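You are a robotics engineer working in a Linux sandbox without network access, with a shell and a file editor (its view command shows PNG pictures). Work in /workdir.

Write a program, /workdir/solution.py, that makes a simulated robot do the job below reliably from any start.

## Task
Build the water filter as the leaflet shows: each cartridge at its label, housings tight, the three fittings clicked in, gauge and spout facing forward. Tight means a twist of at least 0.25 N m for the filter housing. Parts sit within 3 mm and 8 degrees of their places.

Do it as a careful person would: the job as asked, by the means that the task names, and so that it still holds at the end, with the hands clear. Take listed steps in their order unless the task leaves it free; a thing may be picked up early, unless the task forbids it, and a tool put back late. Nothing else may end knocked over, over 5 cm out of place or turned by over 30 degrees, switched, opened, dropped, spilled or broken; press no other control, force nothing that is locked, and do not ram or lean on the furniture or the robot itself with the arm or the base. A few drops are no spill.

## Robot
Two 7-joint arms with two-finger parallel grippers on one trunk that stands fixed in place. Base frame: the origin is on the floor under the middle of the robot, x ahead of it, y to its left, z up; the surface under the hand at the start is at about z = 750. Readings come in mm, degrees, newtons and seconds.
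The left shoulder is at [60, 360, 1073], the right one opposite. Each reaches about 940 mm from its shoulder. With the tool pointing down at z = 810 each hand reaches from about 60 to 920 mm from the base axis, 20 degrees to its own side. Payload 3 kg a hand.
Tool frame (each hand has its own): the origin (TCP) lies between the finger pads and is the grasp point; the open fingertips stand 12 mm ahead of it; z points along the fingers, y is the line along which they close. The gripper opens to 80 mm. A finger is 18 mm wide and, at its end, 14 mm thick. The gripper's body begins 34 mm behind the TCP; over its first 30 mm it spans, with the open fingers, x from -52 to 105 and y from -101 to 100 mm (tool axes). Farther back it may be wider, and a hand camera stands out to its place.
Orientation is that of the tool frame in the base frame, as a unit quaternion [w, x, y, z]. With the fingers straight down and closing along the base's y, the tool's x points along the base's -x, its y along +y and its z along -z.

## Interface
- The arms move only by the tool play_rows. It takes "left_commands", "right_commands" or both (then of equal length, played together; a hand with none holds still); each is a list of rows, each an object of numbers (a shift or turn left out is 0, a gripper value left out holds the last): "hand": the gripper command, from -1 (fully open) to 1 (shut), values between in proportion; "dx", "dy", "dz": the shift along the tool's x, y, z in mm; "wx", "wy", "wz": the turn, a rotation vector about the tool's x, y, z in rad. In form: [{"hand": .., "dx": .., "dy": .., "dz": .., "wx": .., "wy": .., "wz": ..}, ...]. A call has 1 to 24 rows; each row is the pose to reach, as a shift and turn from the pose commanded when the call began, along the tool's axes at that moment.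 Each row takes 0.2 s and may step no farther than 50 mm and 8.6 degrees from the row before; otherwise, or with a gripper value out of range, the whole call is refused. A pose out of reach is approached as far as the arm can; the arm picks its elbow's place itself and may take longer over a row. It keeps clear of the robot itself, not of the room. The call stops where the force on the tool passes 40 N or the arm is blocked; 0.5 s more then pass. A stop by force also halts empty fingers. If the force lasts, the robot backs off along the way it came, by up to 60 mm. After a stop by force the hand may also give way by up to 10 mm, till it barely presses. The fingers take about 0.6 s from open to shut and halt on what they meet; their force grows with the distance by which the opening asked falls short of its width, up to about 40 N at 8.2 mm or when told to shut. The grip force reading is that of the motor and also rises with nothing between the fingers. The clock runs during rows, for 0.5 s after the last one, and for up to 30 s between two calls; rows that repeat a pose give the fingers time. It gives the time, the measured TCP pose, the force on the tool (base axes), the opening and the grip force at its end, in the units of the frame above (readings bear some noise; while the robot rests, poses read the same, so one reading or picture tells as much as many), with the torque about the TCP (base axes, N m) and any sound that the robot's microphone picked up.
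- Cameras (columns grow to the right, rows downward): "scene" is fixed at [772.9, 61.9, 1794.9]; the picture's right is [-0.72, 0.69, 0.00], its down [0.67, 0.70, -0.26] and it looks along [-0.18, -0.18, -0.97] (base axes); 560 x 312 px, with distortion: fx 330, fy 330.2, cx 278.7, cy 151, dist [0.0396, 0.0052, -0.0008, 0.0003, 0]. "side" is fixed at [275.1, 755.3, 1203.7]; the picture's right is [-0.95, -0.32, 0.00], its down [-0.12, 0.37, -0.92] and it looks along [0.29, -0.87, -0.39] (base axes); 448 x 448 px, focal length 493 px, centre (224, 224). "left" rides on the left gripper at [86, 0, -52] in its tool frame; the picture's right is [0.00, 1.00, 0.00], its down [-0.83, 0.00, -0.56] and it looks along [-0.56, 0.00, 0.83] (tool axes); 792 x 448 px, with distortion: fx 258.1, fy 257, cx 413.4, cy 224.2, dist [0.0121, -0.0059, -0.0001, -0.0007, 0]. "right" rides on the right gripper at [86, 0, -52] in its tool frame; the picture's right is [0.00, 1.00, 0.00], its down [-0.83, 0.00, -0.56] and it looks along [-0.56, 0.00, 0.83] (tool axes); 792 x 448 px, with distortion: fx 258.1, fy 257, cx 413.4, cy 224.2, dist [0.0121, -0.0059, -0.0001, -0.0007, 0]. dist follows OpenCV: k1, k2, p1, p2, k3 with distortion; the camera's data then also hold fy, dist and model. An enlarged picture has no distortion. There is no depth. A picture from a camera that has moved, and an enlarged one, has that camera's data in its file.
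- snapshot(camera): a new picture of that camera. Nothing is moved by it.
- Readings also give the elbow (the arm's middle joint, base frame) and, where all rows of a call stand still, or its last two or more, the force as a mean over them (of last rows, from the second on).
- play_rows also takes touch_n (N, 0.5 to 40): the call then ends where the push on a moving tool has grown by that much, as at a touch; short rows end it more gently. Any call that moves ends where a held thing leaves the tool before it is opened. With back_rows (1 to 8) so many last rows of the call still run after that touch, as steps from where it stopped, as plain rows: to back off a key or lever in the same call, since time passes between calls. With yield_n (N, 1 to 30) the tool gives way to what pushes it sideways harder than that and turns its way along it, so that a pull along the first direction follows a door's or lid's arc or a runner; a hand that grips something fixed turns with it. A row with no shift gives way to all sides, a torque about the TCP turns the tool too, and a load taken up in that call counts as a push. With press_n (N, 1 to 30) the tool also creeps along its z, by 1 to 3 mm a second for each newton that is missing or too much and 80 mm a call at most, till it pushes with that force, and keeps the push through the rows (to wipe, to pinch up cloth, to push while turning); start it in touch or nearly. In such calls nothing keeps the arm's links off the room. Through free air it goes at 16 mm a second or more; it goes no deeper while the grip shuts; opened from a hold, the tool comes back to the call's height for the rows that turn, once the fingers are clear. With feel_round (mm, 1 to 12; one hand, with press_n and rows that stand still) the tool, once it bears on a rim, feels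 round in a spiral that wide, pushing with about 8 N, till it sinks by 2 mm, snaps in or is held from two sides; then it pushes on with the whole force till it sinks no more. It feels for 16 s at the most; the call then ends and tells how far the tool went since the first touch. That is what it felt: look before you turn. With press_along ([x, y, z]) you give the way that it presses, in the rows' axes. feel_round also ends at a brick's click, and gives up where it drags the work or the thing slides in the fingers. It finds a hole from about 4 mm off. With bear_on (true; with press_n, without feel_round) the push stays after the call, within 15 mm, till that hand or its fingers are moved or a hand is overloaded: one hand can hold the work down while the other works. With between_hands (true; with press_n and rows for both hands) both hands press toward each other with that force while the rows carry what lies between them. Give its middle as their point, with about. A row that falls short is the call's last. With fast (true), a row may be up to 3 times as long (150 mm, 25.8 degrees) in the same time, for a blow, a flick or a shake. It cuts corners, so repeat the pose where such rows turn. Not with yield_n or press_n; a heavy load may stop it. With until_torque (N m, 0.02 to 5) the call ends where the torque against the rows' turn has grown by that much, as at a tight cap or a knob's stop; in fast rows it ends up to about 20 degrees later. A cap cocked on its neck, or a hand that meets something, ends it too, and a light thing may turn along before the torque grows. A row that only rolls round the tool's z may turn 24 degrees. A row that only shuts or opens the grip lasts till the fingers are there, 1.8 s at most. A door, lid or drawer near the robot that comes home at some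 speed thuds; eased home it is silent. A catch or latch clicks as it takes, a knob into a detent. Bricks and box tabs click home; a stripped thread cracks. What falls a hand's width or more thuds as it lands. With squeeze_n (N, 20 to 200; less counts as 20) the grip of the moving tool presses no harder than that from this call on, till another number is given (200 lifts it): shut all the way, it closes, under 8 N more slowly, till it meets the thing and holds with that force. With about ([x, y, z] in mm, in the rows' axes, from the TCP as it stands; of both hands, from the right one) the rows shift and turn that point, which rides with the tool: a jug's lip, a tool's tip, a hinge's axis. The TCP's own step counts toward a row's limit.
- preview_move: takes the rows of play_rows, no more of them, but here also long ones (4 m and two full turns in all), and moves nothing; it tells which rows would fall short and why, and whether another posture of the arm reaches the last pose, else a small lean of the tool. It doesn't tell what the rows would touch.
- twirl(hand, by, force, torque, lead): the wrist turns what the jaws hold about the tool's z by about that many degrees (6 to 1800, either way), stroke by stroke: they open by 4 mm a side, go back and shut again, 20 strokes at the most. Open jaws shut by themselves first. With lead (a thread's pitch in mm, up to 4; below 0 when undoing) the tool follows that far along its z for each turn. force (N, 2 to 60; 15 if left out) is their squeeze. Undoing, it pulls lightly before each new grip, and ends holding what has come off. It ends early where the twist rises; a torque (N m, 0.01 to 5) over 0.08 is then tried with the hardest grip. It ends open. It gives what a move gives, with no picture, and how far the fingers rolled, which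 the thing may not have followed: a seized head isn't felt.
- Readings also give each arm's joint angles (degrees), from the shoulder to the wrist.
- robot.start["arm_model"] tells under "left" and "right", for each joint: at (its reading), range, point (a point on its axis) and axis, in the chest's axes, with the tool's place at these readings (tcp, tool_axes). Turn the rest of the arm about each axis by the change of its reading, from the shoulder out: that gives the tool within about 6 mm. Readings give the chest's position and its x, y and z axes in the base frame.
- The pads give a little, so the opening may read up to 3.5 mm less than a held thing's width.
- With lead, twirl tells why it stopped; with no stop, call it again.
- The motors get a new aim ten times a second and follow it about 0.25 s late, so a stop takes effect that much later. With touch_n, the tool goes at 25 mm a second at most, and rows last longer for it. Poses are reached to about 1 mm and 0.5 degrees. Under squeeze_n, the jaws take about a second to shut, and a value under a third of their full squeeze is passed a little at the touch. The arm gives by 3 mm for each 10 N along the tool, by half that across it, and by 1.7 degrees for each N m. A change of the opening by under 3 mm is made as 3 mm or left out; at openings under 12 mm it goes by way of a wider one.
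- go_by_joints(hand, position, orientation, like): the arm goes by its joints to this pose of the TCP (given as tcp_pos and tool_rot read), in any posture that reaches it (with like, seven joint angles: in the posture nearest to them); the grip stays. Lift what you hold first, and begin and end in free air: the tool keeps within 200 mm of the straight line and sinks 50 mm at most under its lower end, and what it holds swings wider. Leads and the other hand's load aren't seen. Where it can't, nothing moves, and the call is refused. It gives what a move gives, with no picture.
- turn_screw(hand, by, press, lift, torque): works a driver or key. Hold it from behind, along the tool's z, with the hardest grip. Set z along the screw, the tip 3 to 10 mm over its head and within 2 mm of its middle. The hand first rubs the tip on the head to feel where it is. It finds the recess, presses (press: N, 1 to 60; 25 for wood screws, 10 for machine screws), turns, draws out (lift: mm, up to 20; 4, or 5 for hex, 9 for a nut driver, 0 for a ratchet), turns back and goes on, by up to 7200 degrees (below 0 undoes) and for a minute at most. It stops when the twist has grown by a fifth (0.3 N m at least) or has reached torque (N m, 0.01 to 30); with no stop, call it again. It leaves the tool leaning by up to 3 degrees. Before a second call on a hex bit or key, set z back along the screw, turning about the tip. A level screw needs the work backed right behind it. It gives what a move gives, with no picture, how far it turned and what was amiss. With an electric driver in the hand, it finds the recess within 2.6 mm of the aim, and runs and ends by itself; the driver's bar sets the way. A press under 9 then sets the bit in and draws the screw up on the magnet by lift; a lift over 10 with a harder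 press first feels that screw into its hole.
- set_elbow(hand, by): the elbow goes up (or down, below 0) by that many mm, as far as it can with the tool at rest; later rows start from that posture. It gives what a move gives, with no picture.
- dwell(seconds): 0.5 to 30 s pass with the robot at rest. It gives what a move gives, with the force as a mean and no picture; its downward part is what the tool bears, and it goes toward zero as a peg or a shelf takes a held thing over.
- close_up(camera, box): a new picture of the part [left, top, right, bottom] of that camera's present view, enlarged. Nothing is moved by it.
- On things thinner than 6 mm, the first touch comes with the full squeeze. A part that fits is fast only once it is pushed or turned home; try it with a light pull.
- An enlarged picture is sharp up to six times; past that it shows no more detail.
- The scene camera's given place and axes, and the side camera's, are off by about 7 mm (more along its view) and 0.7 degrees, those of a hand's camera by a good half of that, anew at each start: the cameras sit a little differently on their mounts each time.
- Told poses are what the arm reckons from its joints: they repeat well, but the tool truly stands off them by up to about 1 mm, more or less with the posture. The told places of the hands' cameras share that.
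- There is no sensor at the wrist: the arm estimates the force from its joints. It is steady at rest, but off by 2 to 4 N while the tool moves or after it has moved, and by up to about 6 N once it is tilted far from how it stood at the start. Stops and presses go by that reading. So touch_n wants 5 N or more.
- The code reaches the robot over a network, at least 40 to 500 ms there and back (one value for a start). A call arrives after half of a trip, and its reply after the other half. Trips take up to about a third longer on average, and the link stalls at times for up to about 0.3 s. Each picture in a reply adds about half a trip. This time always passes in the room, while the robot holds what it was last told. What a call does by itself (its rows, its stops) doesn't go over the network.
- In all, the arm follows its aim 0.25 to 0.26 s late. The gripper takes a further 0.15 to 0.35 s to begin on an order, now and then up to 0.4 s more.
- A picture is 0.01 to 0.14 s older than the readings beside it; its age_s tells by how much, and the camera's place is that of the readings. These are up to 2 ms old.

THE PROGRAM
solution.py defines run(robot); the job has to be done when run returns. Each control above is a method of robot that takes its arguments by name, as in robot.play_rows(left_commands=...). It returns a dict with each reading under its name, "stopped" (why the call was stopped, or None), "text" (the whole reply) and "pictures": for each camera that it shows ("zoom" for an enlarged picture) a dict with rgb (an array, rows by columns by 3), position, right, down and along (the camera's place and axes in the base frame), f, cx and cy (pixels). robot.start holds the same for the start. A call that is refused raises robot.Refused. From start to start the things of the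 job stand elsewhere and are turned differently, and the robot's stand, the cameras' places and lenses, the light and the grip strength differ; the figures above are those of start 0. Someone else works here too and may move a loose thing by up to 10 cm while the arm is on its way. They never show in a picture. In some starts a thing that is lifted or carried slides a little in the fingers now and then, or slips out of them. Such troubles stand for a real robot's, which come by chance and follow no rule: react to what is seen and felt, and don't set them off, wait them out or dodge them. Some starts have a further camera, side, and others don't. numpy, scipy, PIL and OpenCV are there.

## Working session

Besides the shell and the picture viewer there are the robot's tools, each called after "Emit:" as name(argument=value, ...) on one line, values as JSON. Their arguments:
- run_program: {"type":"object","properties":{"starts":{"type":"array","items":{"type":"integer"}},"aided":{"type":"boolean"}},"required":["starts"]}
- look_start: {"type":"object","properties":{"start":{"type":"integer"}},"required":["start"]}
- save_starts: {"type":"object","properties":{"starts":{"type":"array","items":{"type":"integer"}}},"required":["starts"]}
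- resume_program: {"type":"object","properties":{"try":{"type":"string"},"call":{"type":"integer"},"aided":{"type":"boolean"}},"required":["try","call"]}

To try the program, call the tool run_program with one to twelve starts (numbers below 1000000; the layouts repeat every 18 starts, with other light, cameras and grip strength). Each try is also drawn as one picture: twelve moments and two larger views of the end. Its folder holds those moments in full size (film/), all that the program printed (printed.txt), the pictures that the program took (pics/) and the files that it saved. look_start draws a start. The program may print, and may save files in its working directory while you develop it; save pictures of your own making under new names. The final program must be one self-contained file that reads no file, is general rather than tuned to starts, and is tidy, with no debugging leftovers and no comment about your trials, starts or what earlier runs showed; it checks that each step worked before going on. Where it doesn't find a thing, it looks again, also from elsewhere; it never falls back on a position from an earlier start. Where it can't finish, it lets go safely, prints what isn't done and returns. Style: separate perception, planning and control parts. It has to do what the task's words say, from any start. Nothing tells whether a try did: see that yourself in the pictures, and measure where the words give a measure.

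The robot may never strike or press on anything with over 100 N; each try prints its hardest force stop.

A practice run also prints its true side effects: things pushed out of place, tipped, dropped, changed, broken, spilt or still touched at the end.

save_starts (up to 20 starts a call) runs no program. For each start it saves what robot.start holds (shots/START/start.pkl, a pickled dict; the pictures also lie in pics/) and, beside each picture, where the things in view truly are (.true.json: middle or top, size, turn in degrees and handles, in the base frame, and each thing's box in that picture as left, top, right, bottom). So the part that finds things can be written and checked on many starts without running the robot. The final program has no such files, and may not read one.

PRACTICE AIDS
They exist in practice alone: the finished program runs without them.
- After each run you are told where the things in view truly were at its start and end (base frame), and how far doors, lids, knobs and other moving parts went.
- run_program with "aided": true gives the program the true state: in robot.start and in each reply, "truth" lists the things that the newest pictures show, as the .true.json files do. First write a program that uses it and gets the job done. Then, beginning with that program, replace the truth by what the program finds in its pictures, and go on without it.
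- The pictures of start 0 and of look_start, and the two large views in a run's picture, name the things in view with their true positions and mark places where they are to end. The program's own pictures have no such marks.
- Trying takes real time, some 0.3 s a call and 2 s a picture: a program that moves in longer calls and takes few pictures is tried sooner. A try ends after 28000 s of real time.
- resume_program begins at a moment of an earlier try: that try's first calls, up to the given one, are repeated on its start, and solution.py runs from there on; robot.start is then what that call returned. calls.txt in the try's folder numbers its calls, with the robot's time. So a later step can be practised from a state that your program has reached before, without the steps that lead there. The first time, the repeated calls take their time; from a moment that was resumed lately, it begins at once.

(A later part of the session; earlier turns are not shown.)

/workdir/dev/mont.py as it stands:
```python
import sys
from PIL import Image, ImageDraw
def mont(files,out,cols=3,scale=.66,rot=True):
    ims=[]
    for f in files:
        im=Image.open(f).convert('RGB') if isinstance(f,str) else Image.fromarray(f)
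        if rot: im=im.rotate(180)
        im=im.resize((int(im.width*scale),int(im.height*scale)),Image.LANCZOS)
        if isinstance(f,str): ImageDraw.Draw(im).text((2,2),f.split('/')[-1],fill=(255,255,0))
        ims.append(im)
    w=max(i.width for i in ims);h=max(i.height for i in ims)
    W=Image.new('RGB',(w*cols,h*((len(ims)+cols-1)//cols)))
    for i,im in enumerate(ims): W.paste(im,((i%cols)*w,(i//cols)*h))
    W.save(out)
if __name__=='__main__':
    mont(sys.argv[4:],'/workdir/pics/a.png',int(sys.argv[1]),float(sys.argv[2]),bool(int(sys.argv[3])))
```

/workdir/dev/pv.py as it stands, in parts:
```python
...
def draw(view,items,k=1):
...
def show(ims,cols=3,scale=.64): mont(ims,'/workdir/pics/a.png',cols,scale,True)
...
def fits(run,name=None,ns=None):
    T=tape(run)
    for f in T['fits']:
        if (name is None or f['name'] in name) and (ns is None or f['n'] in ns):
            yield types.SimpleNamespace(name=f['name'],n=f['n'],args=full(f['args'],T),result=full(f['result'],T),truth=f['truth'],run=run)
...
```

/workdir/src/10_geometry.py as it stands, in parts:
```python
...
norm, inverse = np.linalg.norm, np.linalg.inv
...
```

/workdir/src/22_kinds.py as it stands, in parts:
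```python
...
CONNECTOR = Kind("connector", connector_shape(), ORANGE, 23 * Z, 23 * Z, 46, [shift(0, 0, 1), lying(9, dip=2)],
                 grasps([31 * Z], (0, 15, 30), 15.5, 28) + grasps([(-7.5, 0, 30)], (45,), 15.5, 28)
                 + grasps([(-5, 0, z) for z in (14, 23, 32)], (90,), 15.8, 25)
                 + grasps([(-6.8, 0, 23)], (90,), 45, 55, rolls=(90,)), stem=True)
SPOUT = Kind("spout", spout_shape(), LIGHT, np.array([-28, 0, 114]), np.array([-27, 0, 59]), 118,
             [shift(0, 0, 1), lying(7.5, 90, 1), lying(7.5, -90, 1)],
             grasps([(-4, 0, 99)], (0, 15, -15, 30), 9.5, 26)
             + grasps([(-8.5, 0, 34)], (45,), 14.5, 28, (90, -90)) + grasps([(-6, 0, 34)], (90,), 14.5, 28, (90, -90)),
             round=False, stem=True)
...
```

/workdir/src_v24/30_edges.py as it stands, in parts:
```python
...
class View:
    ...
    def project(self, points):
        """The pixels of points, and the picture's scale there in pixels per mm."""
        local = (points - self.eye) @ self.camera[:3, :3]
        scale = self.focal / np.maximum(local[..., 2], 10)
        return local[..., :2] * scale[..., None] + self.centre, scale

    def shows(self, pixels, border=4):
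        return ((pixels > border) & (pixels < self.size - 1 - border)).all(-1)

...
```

```bash
cd /workdir; for r in 66 69; do f=runs/028_start$r/log.txt; grep -n "PRINT.*slipped" $f | while IFS=: read n rest; do k=$(head -$n $f | grep -o "carry_out(Move([a-z]*\[[^]]*\]" | tail -1); echo "$r $k | $(head -$n $f | grep '#.*STOP' | tail -1| sed 's/^ *//' | cut -c1-130)"; done; done; echo; grep -n "find_parts(connector" -A2 runs/028_start84/log.txt | cut -c1-150 | head -30; grep -n "find_parts(spout" -A2 runs/028_start66/log.txt | cut -c1-150 | tail -32; grep "carry_out" runs/028_start66/log.txt | tail -7 | cut -c10-250
```

```text
66 carry_out(Move(carbon[743.5, 294.5, 793.2] | #170 t367 l 13r dx-77.29 dy-235.44 dz-60.75 wz0.52  -> [752.1, 216.6, 892.0] F[-1.3, 0.2, 0.4] T[-0.07, -0.01, -0.08] w10.5 STOP s
66 carry_out(Move(connector[641.1, 266.1, 763.2] | #583 t1242 l 23r dx141.45 dy-90.57 dz-37.97 wx0.03 wy-0.92 wz1.92  -> [651.9, 264.8, 807.6] F[-2.2, 2.9, -3.0] T[-0.33, -0.14, 0.0
66 carry_out(Move(spout[592.8, -168.7, 815.0] | #640 t1371 r 9r dx-130.10 dy94.20 dz-44.20 wx0.00 wz-0.01  -> [623.1, -162.4, 885.2] F[-2.1, 1.0, 2.6] T[-0.18, -0.15, 0.0] w0.0 S
69 carry_out(Move(carbon[629.1, 180.8, 793.2] | #146 t273 l 13r dx-121.72 dy-201.78 dz-70.71 wy0.00 wz0.35  -> [646.3, 101.5, 890.2] F[-0.4, 0.0, -1.0] T[0.04, 0.38, 0.08] w0.0 S

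70:    find_parts(connector)
71-      = 
72-          connector[661.8, 221.1, 763.2] z[0.85, 0.53, -0.03] yaw-148 s0.74
--
1092:    find_parts(connector)
1093-      = 
1094-          connector[661.9, 220.7, 763.2] z[0.84, 0.53, -0.03] yaw-148 s0.73 cpu3
--
1126:    find_parts(connector)
1127-      = 
1128-          connector[661.8, 221.0, 763.2] z[0.85, 0.52, -0.03] yaw-148 s0.74 cpu3
--
335:    find_parts(spout)
336-      = 
337-          spout[592.4, -168.6, 815.0] z[0.0, 0.0, 1.0] yaw-1 s0.50
--
465:    find_parts(spout)
466-      = 
467-          spout[593.1, -169.4, 815.0] z[0.0, 0.0, 1.0] yaw-0 s0.40
--
1284:    find_parts(spout)
1285-      = 
1286-          spout[592.8, -168.7, 815.0] z[0.0, 0.0, 1.0] yaw1 s0.54 cpu3
--
1397:    find_parts(spout)
1398-      = list cpu3
1399:    find_parts(spout, True)
1400-      = 
1401-          spout[595.1, -147.7, 760.0] z[-0.78, 0.62, 0.1] yaw51 s0.47
--
1433:    find_parts(spout)
1434-      = 
1435-          spout[595.3, -149.3, 760.8] z[-0.76, 0.65, 0.06] yaw49 s0.42 cpu3
1436:    find_parts(spout, True)
1437-      = 
1438-          spout[595.3, -149.5, 761.2] z[-0.77, 0.64, 0.02] yaw50 s0.37
--
1469:    find_parts(spout)
1470-      = 
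1471-          spout[595.4, -148.7, 760.7] z[-0.77, 0.64, 0.04] yaw50 s0.48 cpu3
1472:    find_parts(spout, True)
1473-      = 
1474-          spout[595.4, -148.5, 760.2] z[-0.77, 0.63, 0.07] yaw50 s0.40
(Move(housing[721.2, -204.5, 782.7] z[0.48, -0.88, -0.01] yaw120 s1.00 right cost10.8 slant50 w54 pick[737.8 -234.8 784.3 z[-0.313, 0.57, -0.76] yaw118.8] drop[716.8 -210.9 837.0 z[0.133, 0.754, -0.643] yaw-100.0] stop))
(Move(housing[717.5, -209.2, 802.5] z[0.0, 0.0, 1.0] yaw80 s1.00 right cost2.3 slant0 w54 pick[717.5 -209.2 834.0 z[0.0, 0.0, -1.0] yaw-169.9] drop[757.6 -20.3 871.6 z[0.001, 0.002, -1.0] yaw-130.0] GOAL))
(Move(gauge[566.5, 319.2, 787.0] z[0.0, 0.0, 1.0] yaw-1 s0.86 left cost3.8 slant15 w16 pick[566.5 319.2 806.0 z[-0.005, -0.259, -0.966] yaw88.9] drop[776.8 207.1 833.2 z[0.0, -0.257, -0.966] yaw89.8] GOAL))
(Move(connector[663.4, 221.3, 763.2] z[0.85, 0.53, -0.03] yaw-148 s0.74 left cost22.3 slant90 w45 pick[663.6 221.4 770.0 z[-0.03, -0.019, -0.999] yaw122.0] drop[641.4 266.2 770.0 z[-0.0, -0.035, -0.999] yaw180.0] stop))
(Move(connector[641.1, 266.1, 763.2] z[-0.0, 1.0, -0.03] yaw-90 s1.00 left cost9.2 slant45 w15.5 pick[641.1 273.3 770.4 z[0.004, -0.731, -0.682] yaw-89.7] drop[717.0 208.4 813.1 z[0.665, -0.242, -0.707] yaw159.8] GOAL))
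(Move(connector[643.8, 268.2, 763.2] z[-0.01, 1.0, -0.03] yaw-90 s0.70 left cost9.2 slant45 w15.5 pick[643.7 275.5 770.4 z[0.004, -0.731, -0.682] yaw-89.7] drop[717.0 208.4 813.1 z[0.665, -0.242, -0.707] yaw159.8] GOAL))
(Move(spout[592.8, -168.7, 815.0] z[0.0, 0.0, 1.0] yaw1 s0.54 right cost1.5 slant0 w9.5 pick[615.8 -168.4 855.0 z[0.0, 0.0, -1.0] yaw-179.3] drop[720.1 -74.8 882.7 z[0.001, -0.001, -1.0] yaw-179.9] GOAL))
```

```bash
cd /workdir/dev; python look.py 4 028_start84:520:connector 028_start66:660:spout 2>&1 | tail -3; cat > a.py <<'E'
from pv import *
ims=[]
for run,n,k in (('028_start84',540,CONNECTOR),('028_start66',670,SPOUT)):
    f=[f for f in fits(run,['find_parts']) if f.args[0] is k][-1];p=f.result[0];c=p.middle
    vs=[v for v in f.args[1] if v.shows(v.project(c)[0],25)]
    for v in sorted(vs,key=lambda v:norm(v.eye-c))[:2]:
        im=draw(v,[],2);u=(v.project(c)[0]*2).astype(int)
        ims.append(np.pad(im,((160,160),(190,190),(0,0)))[u[1]:u[1]+320,u[0]:u[0]+380])
show(ims,4,1)
E
python a.py
```

```text
    tr={str(t['centre']):t for v in f0['args'][1] for t in T['tape'][v[1]][2]['truth'] if {'cap':'end cap'}.get(k.name,k.name) in t['name'] and 'centre' in t and 'holder' not in t['name']}
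                                                           ~~~~~~~~~~~~~~~~~~^^^^^^^^^
KeyError: 'truth'
```

View /workdir/pics/a.png

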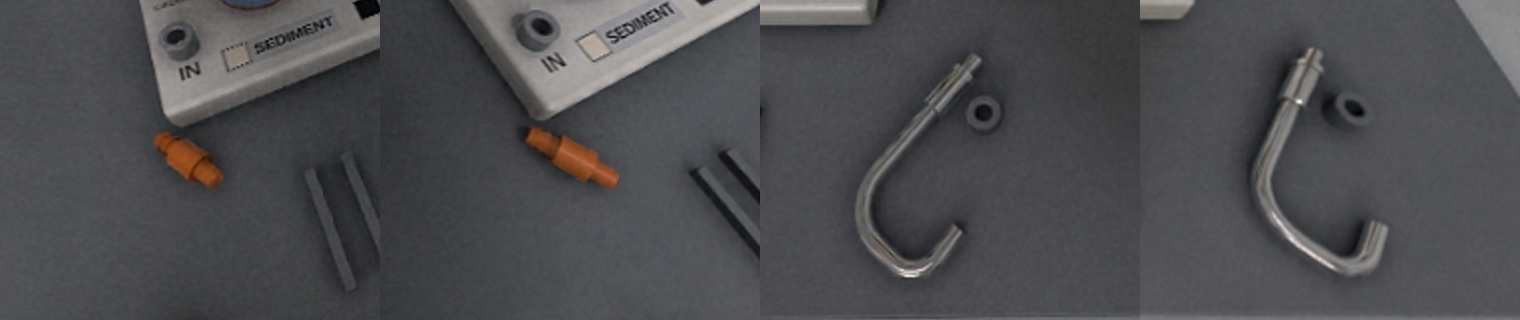

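```bash
cd /workdir; wc -l src/*.py; cat src/22_kinds.py
```

```text
  175 src/10_geometry.py
  181 src/20_shapes.py
  165 src/22_kinds.py
  196 src/30_edges.py
  363 src/32_find.py
  275 src/40_plan.py
  193 src/50_control.py
  434 src/60_job.py
 1982 total

# What stands about: in the board's frame, and in the base's.
LEAFLET = shift(183, -240, -5) @ turn(Y, -54.1)  # its x runs up the sheet
FURNITURE = [
    Block((-170, -350, -1), (170, 350, 0)),
    Block((0, -212, 0), (330, 212, 1), LEAFLET),
    Block((328, 40, 380), (450, 290, 400)),  # the water dispenser
    Block((70, -580, 0), (110, -375, 14)),  # a toothbrush
    Rod(np.array([90, -623, 0]), np.array([90, -623, 260]), 75),  # a spray bottle
    *[Block(rail + (-34, -12.5, 0), rail + (34, 12.5, 7.5)) for rail in RAILS],
    *[Rod(spot, spot + 13 * Z, 10) for spot in HOLDERS.values()]]
BASE_SOLIDS = [
    Block((-73.5, -160, -1), (43.5, 160, 0)),
    *[Rod(seat, seat + height * Z, radius) for seat in SEATS for height, radius in ((14, 23.5), (30, 7))],
    *[Rod(port, port + 13.5 * Z, 10) for port in PORTS.values()]]

# A grasp is the tool's pose in a part's frame; slant is the angle between fingers and part.
# A grasp with a risk is used only where it has to be.
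Grasp = namedtuple("Grasp", "pose width opening slant risk")
RING_WALL = 4.5


def grasps(points, slants, width, opening, spins=(0,), rolls=(0,), risk=0):
    """Grasps at points of a part, spun about the part's axis and rolled about the tool's."""
    return [Grasp(turn(Z, spin) @ shift(point) @ turn(Y, -slant) @ DOWN @ turn(Z, roll + side),
                  width, opening, abs(slant), risk)
            for point, slant, spin, roll, side in itertools.product(points, slants, spins, rolls, (0, 180))]


def fingertip_depth(slant):
    """How far slanted fingers reach below the TCP."""
    return 12 * math.cos(math.radians(slant)) + 9 * math.sin(math.radians(slant))


@dataclass(eq=False)
class Kind:
    """A sort of part.  Its z runs from the end that goes in first to the other end."""
    name: str
    shape: Shape
    key: np.ndarray  # its telltale colour,
    spot: np.ndarray  # and a point that has this colour
    middle: np.ndarray
    size: float
    rests: list  # poses in which it lies still on a surface at z = 0
    grasps: list
    count: int = 1
    round: bool = True  # whether a turn about its z makes no difference
    stem: bool = False  # whether it is a fitting, which stands only in a holder
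    reversible: bool = False  # whether its ends are alike

    def symmetries(self):
        ends = [SAME, around(self.middle, turn(X, 180))][:1 + self.reversible]
        return np.array([end @ turn(Z, spin) for end in ends for spin in (range(0, 360, 10) if self.round else [0])])

    def outline(self):
        return np.vstack([solid.skin(6) for solid in self.shape.solids or [Rod(-2 * Z, 2 * Z, 28.5)]])


def lying(height, roll=0, dip=0):
    return shift(0, 0, height) @ turn(Y, 90 + dip) @ turn(Z, roll)


def cartridge(name, key):
    return Kind(name, cartridge_shape(key), key, 45 * Z, 38.15 * Z, 76, [SAME, lying(20)],
                grasps([61 * Z], (0, 15, 30, 45, 55), 39, 58) + grasps([48 * Z], (70, 90), 39, 56)
                + grasps([(-7, 0, 66)], (45, 60), 39, 47, risk=2)
                + grasps([(-7, 0, z) for z in (42, 66)], (90,), 39, 47, risk=2)
                + grasps([(-9, 0, 38.15)], (90,), 75.5, 80, rolls=(90,), risk=4), reversible=True)


RINGS = Kind("ring", RING, RED, 0 * Z, 0 * Z, 56, [shift(0, 0, 10), shift(0, 0, 2)], [
    grasp for slant in (0, 10, 20) for y in (26.3, -26.3)
    for grasp in grasps([(0, y, fingertip_depth(slant) - 1.3)], [slant], RING_WALL, 16)]
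    + grasps([8.5 * Z], (0, 18), 55.5, 64, risk=5), count=3)
SEDIMENT, CARBON, MINERAL = cartridge("sediment", BEIGE), cartridge("carbon", DARK), cartridge("mineral", GREEN)
CAPS = Kind("cap", CAP, BLUE, 8 * Z, 6 * Z, 46, [SAME], [
    grasp for slant in (0, 12, 24)
    for grasp in grasps([(fingertip_depth(slant) + 1.5) * Z], [slant], 45, 60)], count=3)
HOUSINGS = Kind("housing", housing_shape(), PALE_BLUE, 47 * Z, 47.5 * Z, 95, [SAME, lying(28, dip=0.6)],
                grasps([79 * Z], (0, 15, 30), 54, 68) + grasps([(-2, 0, 82)], (40, 50), 54, 68)
                + grasps([(-2, 0, z) for z in (28, 47, 66)], (70, 90), 54, 66), count=3)
GAUGE = Kind("gauge", gauge_shape(), BRASS, 14 * Z, 31 * Z, 62,
             [shift(0, 0, 1), lying(8.6, 0, 0.6), lying(8.6, 180, 0.6)],
             grasps([50 * Z], (0, 15, 28), 16, 30, (90, -90)) + grasps([(-7.5, 0, 45)], (45,), 37.5, 50, (0, 180))
             + grasps([(-5, 0, 43.5)], (90,), 37.5, 50, (0, 180), range(-45, 46, 15))
             + grasps([(-6, 0, 14)], (90,), 16, 26, (0, 180)), round=False, stem=True)
CONNECTOR = Kind("connector", connector_shape(), ORANGE, 23 * Z, 23 * Z, 46, [shift(0, 0, 1), lying(9, dip=2)],
                 grasps([31 * Z], (0, 15, 30), 15.5, 28) + grasps([(-7.5, 0, 30)], (45,), 15.5, 28)
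                 + grasps([(-5, 0, z) for z in (14, 23, 32)], (90,), 15.8, 25)
                 + grasps([(-6.8, 0, 23)], (90,), 45, 55, rolls=(90,)), stem=True)
SPOUT = Kind("spout", spout_shape(), LIGHT, np.array([-28, 0, 114]), np.array([-27, 0, 59]), 118,
             [shift(0, 0, 1), lying(7.5, 90, 1), lying(7.5, -90, 1)],
             grasps([(-4, 0, 99)], (0, 15, -15, 30), 9.5, 26)
             + grasps([(-8.5, 0, 34)], (45,), 14.5, 28, (90, -90)) + grasps([(-6, 0, 34)], (90,), 14.5, 28, (90, -90)),
             round=False, stem=True)
CARTRIDGES = [SEDIMENT, CARBON, MINERAL]
KINDS = [RINGS, CAPS, CONNECTOR, MINERAL, HOUSINGS, GAUGE, CARBON, SEDIMENT, SPOUT]


def in_holder(kind, pose):
    return kind.stem and pose[2, 2] > 0.5


@dataclass(eq=False)
class Part:
    kind: Kind
    pose: np.ndarray
    score: float = 1.0

    @property
    def middle(self):
        return carry(self.pose, self.kind.middle)

    @property
    def upright(self):
        return self.pose[2, 2] > 0.85

    @property
    def solids(self):
        return [solid.at(self.pose) for solid in self.kind.shape.solids]

    @property
    def outline(self):
        return carry(self.pose, self.kind.outline)


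OPEN, PLACED, DONE = "open", "placed", "done"  # a placed part has yet to be made fast and checked


@dataclass(eq=False)
class Goal:
    """A part's place on the base: heights are those of the part's lower end."""
    kind: Kind
    spot: np.ndarray
    entry: float  # where it meets what it goes onto,
    landing: float  # where it is let go,
    home: float  # and where it ends
    state: str = OPEN
    turned: float = 0  # how far a housing has been screwed

    @property
    def play(self):
        """A part that stops less than this above its landing is past the entry."""
        return min(0.6 * (self.entry - self.landing), 20)

    def pose(self, base, height):
        return base @ shift(self.spot + height * Z)

    def part(self, base):
        return Part(self.kind, self.pose(base, self.home if self.state == DONE else self.landing))


def leaflet_steps(labels):
    """The leaflet's steps in their order; within a step the order is free."""
    return [
        [Goal(RINGS, seat, 32, 15.5, 2) for seat in SEATS],
        [Goal(kind, seat, 30, 14, 14) for kind, seat in zip(labels[::-1], SEATS[::-1])],
        [Goal(CAPS, seat, 90, 81, 81) for seat in SEATS[::-1]],
        [Goal(HOUSINGS, seat, 93, 12, 4.5) for seat in SEATS],
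        [Goal(kind, PORTS[kind.name], 14, 2, 1) for kind in (GAUGE, CONNECTOR)],
        [Goal(SPOUT, PORTS["spout"], 14, 2, 1)]]
```

```bash
cd /workdir; cat src/40_plan.py
```

```text
# ======================================================================================
# Planning
# ======================================================================================

SIDES = {"left": 1, "right": -1}
UPPER_ARM, FOREARM, FOREARM_SET, WRIST_LINK, HAND_LENGTH = 326.6, 392.8, 12.1, 88, 207
ROLL_MIDDLE, ROLL_RANGE = -45, 164  # of the last joint
RUN_UP = 35  # the last stretch of a reach, made along the fingers
CRUISING_HEIGHT = 870  # of an empty hand, which then passes over any loose part
MARGINS, CROWDING = (2, 4, 6, 10, 16, 24), np.array([np.inf, 9, 4, 2, 0.8, 0.25, 0])
REGRASP = 4

Posture = namedtuple("Posture", "wrist span swing bend roll")
Move = namedtuple("Move", "cost part side grasp pick drop goal")  # without a goal, the part is only put down
Stroke = namedtuple("Stroke", "cost side grasp start sweep")


@functools.cache
def hand_outline(opening):
    """Points on the hand (tool frame), and how much of a margin each one needs below itself."""
    fingers = [Block((-9, opening / 2 + set_back, low), (9, opening / 2 + set_back + 14, high), turn(Z, side))
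               for side in (0, 180) for set_back, low, high in ((0, -9, 12), (6, -22, -12), (12, -34, -24))]
    body = [Block((-21, -102, -110), (21, 102, -35)), Block((-53, -15, -87), (-28, 15, -47)),
            Block((-16, -16, -15), (16, 16, 15), shift(96, 0, -70) @ turn(Y, -34)),
            Block((30, -12, -100), (80, 12, -80)), Block((-25, -95, -165), (25, -45, -120)),
            Rod(-110 * Z, -260 * Z, 47)]
    fingers = np.vstack([solid.skin(14) for solid in fingers])
    body = np.vstack([solid.skin(13) for solid in body[:4]] + [solid.skin(24) for solid in body[4:]])
    return np.vstack([fingers, body]), np.r_[np.zeros(len(fingers)), np.full(len(body), 0.5)]


def spread(poses, points):
    """The points as carried by each of many poses."""
    return points @ poses[:, :3, :3].transpose(0, 2, 1) + place(poses)[:, None]


class Relief:
    """The heights of all solids as seen from above, widened by each of the margins."""
    CORNER, CELL, CELLS = np.array([250, -800]), 2, np.array([500, 800])

    def __init__(self, solids):
        top = np.full(self.CELLS, TABLE_HEIGHT, np.float32)
        points = np.vstack([solid.skin(2.5) for solid in solids])
        np.maximum.at(top, self.cells(points), points[:, 2])
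        layers = []
        for cells in range(1, MARGINS[-1] // self.CELL + 1):
            top = cv2.dilate(top, cv2.getStructuringElement(cv2.MORPH_RECT if cells % 2 else cv2.MORPH_CROSS, (3, 3)))
            layers += [top] * (cells * self.CELL in MARGINS)
        self.layers = layers

    def cells(self, points):
        index = np.clip(((points[..., :2] - self.CORNER) / self.CELL).astype(int), 0, self.CELLS - 1)
        return index[..., 0], index[..., 1]

    def crowding(self, clouds, below=0):
        """For each cloud of points, a cost that grows as its margin shrinks."""
        cells = self.cells(clouds)
        kept = sum((clouds[..., 2] - below * margin >= layer[cells]).all(-1)
                   for margin, layer in zip(MARGINS, self.layers))
        return CROWDING[kept]

    def depth(self, clouds, margin):
        """For each cloud of points, how far it reaches under the top of anything within the margin."""
        return (self.layers[MARGINS.index(margin)][self.cells(clouds)] - clouds[..., 2]).max(-1)


def posture(shoulder, tools):
    """How an arm stands, elbow up, at these tool poses.

    Span is the way from shoulder to wrist; swing, bend and roll are the wrist's three joints.
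    """
    ahead, tool_x = tools[:, :3, 2], tools[:, :3, 0]
    flange, link = place(tools) - HAND_LENGTH * ahead, unit(place(tools) - shoulder)
    for _ in range(8):
        link = unit(link - dot(link, ahead)[:, None] * ahead)
        wrist = flange - WRIST_LINK * link
        span, out = norm(wrist - shoulder, axis=1), unit((wrist - shoulder) * (1, 1, 0))
        at_wrist = np.arccos(np.clip((span ** 2 + FOREARM ** 2 - UPPER_ARM ** 2) / (2 * span * FOREARM), -1, 1))
        dip = (np.arcsin((shoulder[2] - wrist[:, 2]) / span) + at_wrist + math.radians(FOREARM_SET))[:, None]
        forearm, above = np.cos(dip) * out - np.sin(dip) * Z, np.sin(dip) * out + np.cos(dip) * Z
        sideways = dot(ahead, np.cross(Z, out))
        # Leaning straight outward, the wrist bends back a little rather than swing round.
        pull = forearm + 0.35 * np.exp(-(sideways[:, None] / 0.2) ** 2) * above
        link = link + 3 * (pull - dot(pull, ahead)[:, None] * ahead)
    link = unit(link)
    swing = np.degrees(np.arctan2(sideways, dot(pull - ahead, above)))
    roll = np.degrees(np.arctan2(dot(np.cross(link, tool_x), ahead), -dot(link, tool_x)))
    return Posture(wrist, span, swing, angle_between(forearm, ahead),
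                   wrapped(np.sign(shoulder[1]) * roll, ROLL_MIDDLE))


def strain(shoulder, tools):
    """A cost for each tool pose that grows as the arm nears its limits."""
    arm = posture(shoulder, tools)
    spare = np.array([(UPPER_ARM + FOREARM - 8 - arm.span) / 40, (arm.span - 245) / 50,
                      (125 - np.abs(arm.swing)) / 50, arm.bend / 30 + 0.1,
                      (ROLL_RANGE - 12 - np.abs(arm.roll - ROLL_MIDDLE)) / 45])
    across = np.maximum(-np.sign(shoulder[1]) * place(tools)[:, 1], 0) / 150
    cost = np.array([4, 2, 2, 2, 2]) @ np.maximum(1 - spare, 0) ** 2 + across ** 2 + np.abs(arm.roll) / 400
    return np.where((spare > 0).all(0), cost, np.inf)


def descent_strain(shoulder, tools):
    """The strain of standing at each tool pose and of coming down to it."""
    return np.maximum(strain(shoulder, tools), strain(shoulder, shift(0, 0, 105) @ tools))


def run_up(tool):
    return tool @ shift(0, 0, -RUN_UP)


def lean_and_yaw(tool):
    lean = tilt(-Z, tool[:3, 2])
    return rotation_vector(lean), heading(-(lean.T @ tool)[:3, 0])


def glide(shoulder, start, roll, end, stride):
    """Tool poses from start to end that turn the way round which the last joint, now at roll, allows."""
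    states = []
    for tool, joint in ((start, roll), (end, posture(shoulder, end[None]).roll[0])):
        lean, yaw = lean_and_yaw(tool)
        yaw = wrapped(yaw, np.sign(shoulder[1]) * joint + heading(place(tool) - shoulder))
        states.append(np.r_[place(tool), np.degrees(lean), yaw])
    change = states[1] - states[0]
    count = math.ceil(max(norm(change[:3]) / stride, (norm(change[3:6]) + abs(change[6])) / 7.5, 1))
    return np.array([shift(state[:3]) @ turn(state[3:6], 1) @ turn(Z, state[6]) @ DOWN
                     for state in np.linspace(*states, count + 1)])


def straight(start, end, stride):
    """Poses after start on the straight way to end."""
    step = untwist(end @ inverse(start), place(start))
    count = math.ceil(max(norm(step[:3]) / stride, math.degrees(norm(step[3:])) / min(stride, 7.5), 1))
    return [twist(step * k / count, place(start)) @ start for k in range(1, count + 1)]


def lifted_clear(path, points, relief, floor):
    """The path, raised in gentle slopes as far as these points (tool frame) need to pass over everything."""
    grounded = spread(np.array([at_height(tool, 0) for tool in path]), points)
    needs = np.min([relief.depth(grounded, margin) + 20 + 4 * (16 - margin) for margin in (2, 6, 16)], 0)
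    steps = np.abs(np.subtract.outer(range(len(path)), range(len(path))))
    heights = (needs - 20 * np.maximum(steps - 1, 0)).max(1)
    return np.array([at_height(tool, max(height, floor, tool[2, 3])) for tool, height in zip(path, heights)])


def within_reach(shoulder, tool):
    """A pose to look from, drawn toward the shoulder if it has to be."""
    inward = unit((shoulder - place(tool)) * (1, 1, 0))
    nearer = np.array([shift(inward * way) @ tool for way in range(0, 300, 10)])
    return nearer[np.isfinite(descent_strain(shoulder, nearer)).argmax()]


def beside(shoulder, tool):
    """A pose for a second look at what the tool points at, from the easier side."""
    sides = np.array([tool @ shift(0, aside, 0) for aside in (70, -70)])
    return within_reach(shoulder, sides[descent_strain(shoulder, sides).argmin()])


def route(shoulder, start, roll, target, points, relief, loaded):
    """The legs of a way up and over everything to a tool pose, or to the lowest free place above it."""
    stride, floor = (30, 0) if loaded else (44, CRUISING_HEIGHT)
    end = lifted_clear([target], points, relief, floor)[0]
    path = lifted_clear(glide(shoulder, start, roll, end, stride), points, relief, floor)
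    if path[:, 2, 3].max() > max(1000, start[2, 3], end[2, 3]):
        # Tall furniture is in the way: turn the hand nearer to the robot.
        halt = shoulder + (480, -shoulder[1] / 2, -130)
        halts = [start, shift(halt - place(start)) @ start, shift(halt - place(end)) @ end, end]
        rolls = [roll, *posture(shoulder, np.array(halts[1:3])).roll]
        detour = np.vstack([glide(shoulder, a, joint, b, stride) for a, joint, b in zip(halts, rolls, halts[1:])])
        path = min(path, lifted_clear(detour, points, relief, floor), key=lambda way: way[:, 2, 3].max())
    rise = [straight(start, path[0], 0.7 * stride)] if path[0, 2, 3] > start[2, 3] + 1 else []
    descent = [straight(path[-1], end, 14)] if path[-1, 2, 3] > end[2, 3] + 1 else []
    return [*rise, path[1:], *descent]


class Planner:
    """Chooses the hand, the grasp and any stops on the way that bring a part to its goal."""

    def __init__(self, shoulders):
        self.shoulders = shoulders
        self.shunned = []  # (side, tool pose) that proved not to work

    def tool_costs(self, side, tools):
        cost = descent_strain(self.shoulders[side], tools)
        for bad in (pose for shunned_side, pose in self.shunned if shunned_side == side):
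            alike = np.einsum("nij,ij->n", tools[:, :3, :3], bad[:3, :3]) > 1 + 2 * math.cos(math.radians(22))
            cost += 12 * (alike & (norm(place(tools) - place(bad), axis=1) < 15))
        return cost

    def rate(self, kind, pose, relief):
        """The cost of each hand and grasp for a part at a pose, and the tool poses that have it."""
        tools = pose @ kind.symmetries @ np.array([grasp.pose for grasp in kind.grasps])[:, None]
        lean = angle_between(tools[..., :3, 2], -Z)
        costs = np.full((len(SIDES), *lean.shape), np.inf)
        usable = (lean < 56) & (np.abs(tools[..., 2, 1]) < 0.4)
        if usable.any():
            for row, side in zip(costs, SIDES):
                row[usable] = self.tool_costs(side, tools[usable]) + (lean[usable] / 32) ** 2
                if kind is RINGS:  # the same hand presses a ring down from over its middle
                    centred = tools[usable]
                    centred[:, :2, 3] = pose[:2, 3]
                    row[usable] += strain(self.shoulders[side], centred)
        for number, grasp in enumerate(kind.grasps):
            usable = np.isfinite(costs[:, number]).any(0)
            if usable.any():
                here, (points, below) = tools[number, usable], hand_outline(grasp.opening)
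                crowding = np.maximum(*(relief.crowding(spread(at, points), below) for at in (here, run_up(here))))
                for row, side in zip(costs, SIDES):
                    wrists = posture(self.shoulders[side], here).wrist[:, None] + 60 * circle(16) - 55 * Z
                    row[number, usable] += np.maximum(crowding, relief.crowding(wrists, 0.5)) + grasp.risk
        return costs.min(2), tools[np.arange(len(kind.grasps)), costs.argmin(2)]

    @staticmethod
    def stops(part, bench, others, relief):
        """Free places to put a part down at, with their costs."""
        kind, outline = part.kind, part.kind.outline
        spots = carry(bench.board, lattice(np.arange(-125, 126, 25), np.arange(-300, 301, 25), [0]))
        reach = circle(24) * np.array([0.2, 0.4, 0.6])[:, None, None] * (kind.size / 1.2 + 12)
        costs = relief.crowding(spots[:, None] + reach.reshape(-1, 3) + 0.1 * Z)
        costs += norm(spots - part.middle, axis=1) / 400
        options = []
        for _ in range(8):
            if costs.min() < 6:
                spot, cost = spots[costs.argmin()], costs.min()
                costs[norm(spots - spot, axis=1) < 70] = np.inf
                options += [(cost, bench.resting(kind, rest, spot, yaw))
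                            for rest in kind.rests[kind.stem or kind is RINGS:]
                            for yaw in ([0] if rest[2, 2] > 0.5 else range(0, 360, 30))]
        for spot in carry(bench.board, list(HOLDERS.values())) if kind.stem else ():
            if all(rod.distance(spot + np.outer((5, 15, 25), Z)).min() > 9 for other in others for rod in other.solids):
                poses = np.array([shift(spot) @ turn(Z, yaw) @ kind.rests[0]
                                  for yaw in ([0] if kind.round else range(0, 360, 30))])
                options += zip(relief.crowding(spread(poses, outline[outline[:, 2] > 20])), poses)
        return [(cost, pose) for cost, pose in options if np.isfinite(cost)]

    def seatings(self, goal, bench, others):
        """The cost of each hand and grasp for putting a part onto its seat, and the tool poses that have it."""
        target = goal.pose(bench.base, goal.landing)
        beside = Relief([solid for solid in bench.solids(others)
                         if isinstance(solid, Block) or norm((solid.start - place(target))[:2]) > 5])
        costs, tools = self.rate(goal.kind, target, beside)
        slants = np.array([grasp.slant for grasp in goal.kind.grasps])
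        return costs + np.where(slants <= (45 if goal.kind.stem else 30), slants / 12, np.inf), tools

    def next_move(self, part, goal, bench, others):
        """The first move of the cheapest way to the goal; its cost is infinite if there is none."""
        kind, target, relief = part.kind, goal.pose(bench.base, goal.landing), Relief(bench.solids(others))
        pick_costs, picks = self.rate(kind, part.pose, relief)
        onward, drops = self.seatings(goal, bench, others)
        onward += norm(place(target) - part.middle) / 300
        direct = np.ones(onward.shape, bool)
        if np.isfinite(pick_costs).any() and (pick_costs + onward).min() > 2 * REGRASP:
            stops = [(cost, *self.rate(kind, pose, relief)) for cost, pose in self.stops(part, bench, others, relief)]
            for cost, costs, tools in 3 * stops:
                by_stop = cost + REGRASP + costs + (costs + onward).min()
                better = by_stop < onward
                onward[better], drops[better], direct[better] = by_stop[better], tools[better], False
        best = np.unravel_index((pick_costs + onward).argmin(), onward.shape)
        return Move((pick_costs + onward)[best], part, list(SIDES)[best[0]], kind.grasps[best[1]],
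                    picks[best], drops[best], goal if direct[best] else None)

    def screw_stroke(self, housing, relief):
        """The hand and grasp with the best clockwise stroke round a housing on its thread."""
        strokes, turns = [Stroke(np.inf, *[None] * 4)], np.arange(0, -720, -10)
        for side, grasp in itertools.product(SIDES, HOUSINGS.grasps):
            if grasp.slant <= 30:
                tools = np.array([housing @ turn(Z, angle) @ grasp.pose for angle in turns])
                points, below = hand_outline(grasp.opening - 4)
                costs = self.tool_costs(side, tools) + relief.crowding(spread(tools, points), below) / 4
                for first, sweep in itertools.product(range(36), range(4, 29)):
                    cost = costs[first:first + sweep + 1].max() + 36 / sweep + grasp.slant / 10
                    strokes.append(Stroke(cost, side, grasp, turn(Z, turns[first]) @ grasp.pose, 10 * sweep))
        return min(strokes, key=lambda stroke: stroke.cost)
```

```bash
cd /workdir; cat src/50_control.py
```

```text
# ======================================================================================
# Control
# ======================================================================================

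ROW_FIELDS, ROWS_PER_CALL = ("dx", "dy", "dz", "wx", "wy", "wz"), 23
FULLY_OPEN, TOUCH = 80, 8
CAMERA_SPOT = np.array([86.3, 0, -52.4])  # in the tool frame
SERVO_PLAY = np.r_[[0.6] * 3, [0.005] * 3]  # how far a free tool stands off its command


class Setback(Exception):
    """A step went otherwise than planned."""


class Blocked(Setback):
    """A step failed in a way that another grasp or tool pose may avoid."""


def row(step):
    return dict(zip(ROW_FIELDS, np.asarray(step, float).tolist()))


class Arm:
    """One arm with its gripper and its camera."""

    def __init__(self, robot, side):
        self.robot, self.side = robot, side
        self.shoulder = np.add(robot.start["chest position"], robot.start["arm_model"][side]["point"][0])
        self.mount_error, self.reading_errors, self.clicks, self.shut = SAME, [], 0, False
        self.read(robot.start)
        self.lens = self.view(robot.start["pictures"][side])
        self.commanded, self.easy_joints = self.pose, self.joints

    def read(self, reply):
        def reading(name):
            return np.array(reply[f"{self.side}_{name}"])

        self.reading = reading("tcp_pos")
        self.pose = shift(self.reading - np.median(self.reading_errors or [0], 0))
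        self.pose[:3, :3] = Rotation.from_quat(np.roll(reading("tool_rot"), -1)).as_matrix()
        self.force, self.torque, self.joints = reading("ft_force"), reading("ft_torque"), reading("joint angles")
        self.width = float(reading("grip_width"))
        self.clicks += bool(re.search(r"heard:.*(snap|click)", reply["text"]))

    @property
    def height(self):
        return self.pose[2, 3]

    @property
    def roll(self):
        return self.joints[6]

    def command(self, rows, **options):
        """Play rows and tell whether something stopped them."""
        try:
            reply = self.robot.play_rows(**{f"{self.side}_commands": rows}, **options)
        except self.robot.Refused as refusal:
            raise Blocked(f"a move was refused: {refusal}") from refusal
        self.read(reply)
        # Rows count from the commanded pose, which is followed here as far as the readings agree.
        asked = self.commanded @ twist(np.array([rows[-1].get(name, 0.0) for name in ROW_FIELDS]), 0 * Z)
        play = np.clip(0.7 * untwist(inverse(self.pose) @ asked, 0 * Z), -SERVO_PLAY, SERVO_PLAY)
        self.commanded = self.pose if reply["stopped"] else self.pose @ twist(play, 0 * Z)
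        if "left the tool" in (reply["stopped"] or ""):
            raise Setback("a part slipped out of the fingers")
        return bool(reply["stopped"])

    def rows(self, poses):
        steps = [untwist(inverse(self.commanded) @ pose, 0 * Z) for pose in poses]
        for before, step in itertools.pairwise(steps):  # a turn may go on past half a circle
            step[3:] = min(step[3:], step[3:] - 2 * math.pi * unit(step[3:]), key=lambda way: norm(way - before[3:]))
        return [row(step) for step in steps]

    def follow(self, poses, **options):
        """Go through the poses and tell whether something stopped the tool."""
        for first in range(0, len(poses), ROWS_PER_CALL):
            batch = poses[max(first - 1, 0):first + ROWS_PER_CALL]
            if self.command(self.rows(batch), **options):
                return True
            if any(np.greater(gap(self.pose, batch[-1]), (12, 5))):
                raise Blocked(f"the {self.side} arm fell short of its aim")
        return False

    def fly(self, *legs):
        """Go through free air; the tool lags, so it is given time at each corner."""
        if self.follow([pose for leg in legs for pose in [*leg, leg[-1], leg[-1]]][:-2]):
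            raise Blocked(f"the {self.side} arm met something on its way")

    def line(self, target, stride):
        self.fly(straight(self.pose, target, stride))

    def settle(self, target):
        """Go to a nearby pose as exactly as the arm can."""
        for _ in range(3):
            if any(np.greater(gap(self.commanded, target), (0.5, 0.3))):
                self.line(target, 15)

    def feel(self, *targets, slack=3):
        """Go gently through some poses till the tool touches; tell how far short of the last it stopped."""
        path = [pose for a, b in itertools.pairwise([self.pose, *targets]) for pose in straight(a, b, 1.6)]
        for _ in range(4):
            before = self.pose
            touched = self.follow(path[2:-5:3] + path[-5:], touch_n=TOUCH)
            if not touched or gap(self.pose, path[-1])[0] < slack or gap(self.pose, before)[0] < 1.5:
                break
            path = path[np.argmin([gap(self.pose, pose)[0] for pose in path]):]
        return gap(self.pose, path[-1])[0]

    def lift(self, height, stride):
        """Pull gently upward and tell whether what the fingers hold came along."""
        return not self.follow(straight(self.pose, shift(height * Z) @ self.pose, stride), touch_n=TOUCH)

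    def feel_round(self):
        """Let a part that bears on a rim find its way in."""
        self.command([{"dz": 0}] * 4, press_n=10, feel_round=4, press_along=(-self.pose[2, :3]).tolist())

    def push_down(self):
        """Push straight down, harder and harder, till it clicks; then ease off."""
        down, free, top, clicks, pushed = -self.pose[2, :3], self.force[2], self.height, self.clicks, 0
        while self.clicks == clicks and pushed < 18 and self.force[2] - free < 31:
            pushed += 2
            if self.command([row(down), row(2 * down)]):
                return
        self.command([row(down * (top - self.height - pushed))])

    def spin(self, axis, degrees, pitch, step, **options):
        """Turn clockwise about an upward axis (tool frame) through the TCP, sinking by a thread's pitch."""
        count = math.ceil(abs(degrees) / step)
        for first in range(0, count, ROWS_PER_CALL):
            angles = np.arange(1, min(ROWS_PER_CALL, count - first) + 1) * degrees / count
            if self.command([row(np.r_[-axis * pitch * angle / 360, -axis * math.radians(angle)])
                             for angle in angles], **options):
                return True
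        return False

    def wring(self, axis, torque):
        """Turn on clockwise by small steps till the twist is there."""
        for _ in range(12):
            if self.torque[2] < torque:
                self.spin(axis, 1.3, 0, 2)

    def open_to(self, opening):
        if self.shut or abs(self.width - opening) > 1:
            self.shut = False
            self.command([{"hand": max(1 - 2 * opening / FULLY_OPEN, -1)}])

    def grip(self):
        self.shut = True
        self.command([{"hand": 1}])

    def release_ring(self, outward):
        """Open a little while shifting outward, as the finger inside the ring has little room."""
        self.shut = False
        self.command([{"hand": 0.7, "dy": outward}, {"dy": 2 * outward}, {"dy": 2 * outward}])

    def unwind(self, tool):
        """Go to a pose in free air with the joints much as they stood at the start."""
        with contextlib.suppress(self.robot.Refused):
            self.read(self.robot.go_by_joints(
                hand=self.side, position=place(tool).tolist(), like=self.easy_joints.tolist(),
                orientation=np.roll(Rotation.from_matrix(tool[:3, :3]).as_quat(), 1).tolist()))
            self.commanded = self.pose

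    def shortfall(self, poses):
        """The index of the first of these poses that the arm would not reach, or None."""
        preview = self.robot.preview_move(**{f"{self.side}_commands": self.rows(poses)})
        short = re.search(r"fall short\D*(\d+)", preview["text"])
        return int(short[1]) - 1 if short else None

    def view(self, picture):
        """Prepare a picture; the place of its camera also tells the TCP better than its own reading."""
        self.pose = shift(picture["position"] - carry(self.pose, CAMERA_SPOT)) @ self.pose
        self.reading_errors.append(self.reading - place(self.pose))
        tips = [(self.width / 2 + 7.5) * side * Y for side in (1, -1)]
        fingers = [Rod(tip + 12 * Z, tip - 12 * Z, 11) for tip in tips]
        fingers += [Rod(tip - 12 * Z, tip + 14 * unit(tip) - 36 * Z, 13) for tip in tips]
        return View(picture, self.pose, self.mount_error, [finger.at(self.pose) for finger in fingers])

    def snapshot(self):
        return self.view(self.robot.snapshot(camera=self.side)["pictures"][self.side])

    def zoom(self, points, margin=0):
        """An enlarged picture that holds these points and a margin as far as the camera sees them."""
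        self.lens.tool = self.pose
        self.lens.remount(self.mount_error)
        points = np.vstack([points + margin * corner for corner in lattice(*[(-0.7, 0.7)] * 3)])
        pixels, size = np.clip(self.lens.project(points)[0], 0, self.lens.size), self.lens.size
        half = size / 2 * np.clip((np.ptp(pixels, axis=0) / size).max(), 1 / 6, 1)
        middle = np.clip((pixels.min(0) + pixels.max(0)) / 2, half, size - half)
        box = np.r_[middle - half, middle + half].round().astype(int).tolist()
        return self.view(self.robot.close_up(camera=self.side, box=box)["pictures"]["zoom"])
```

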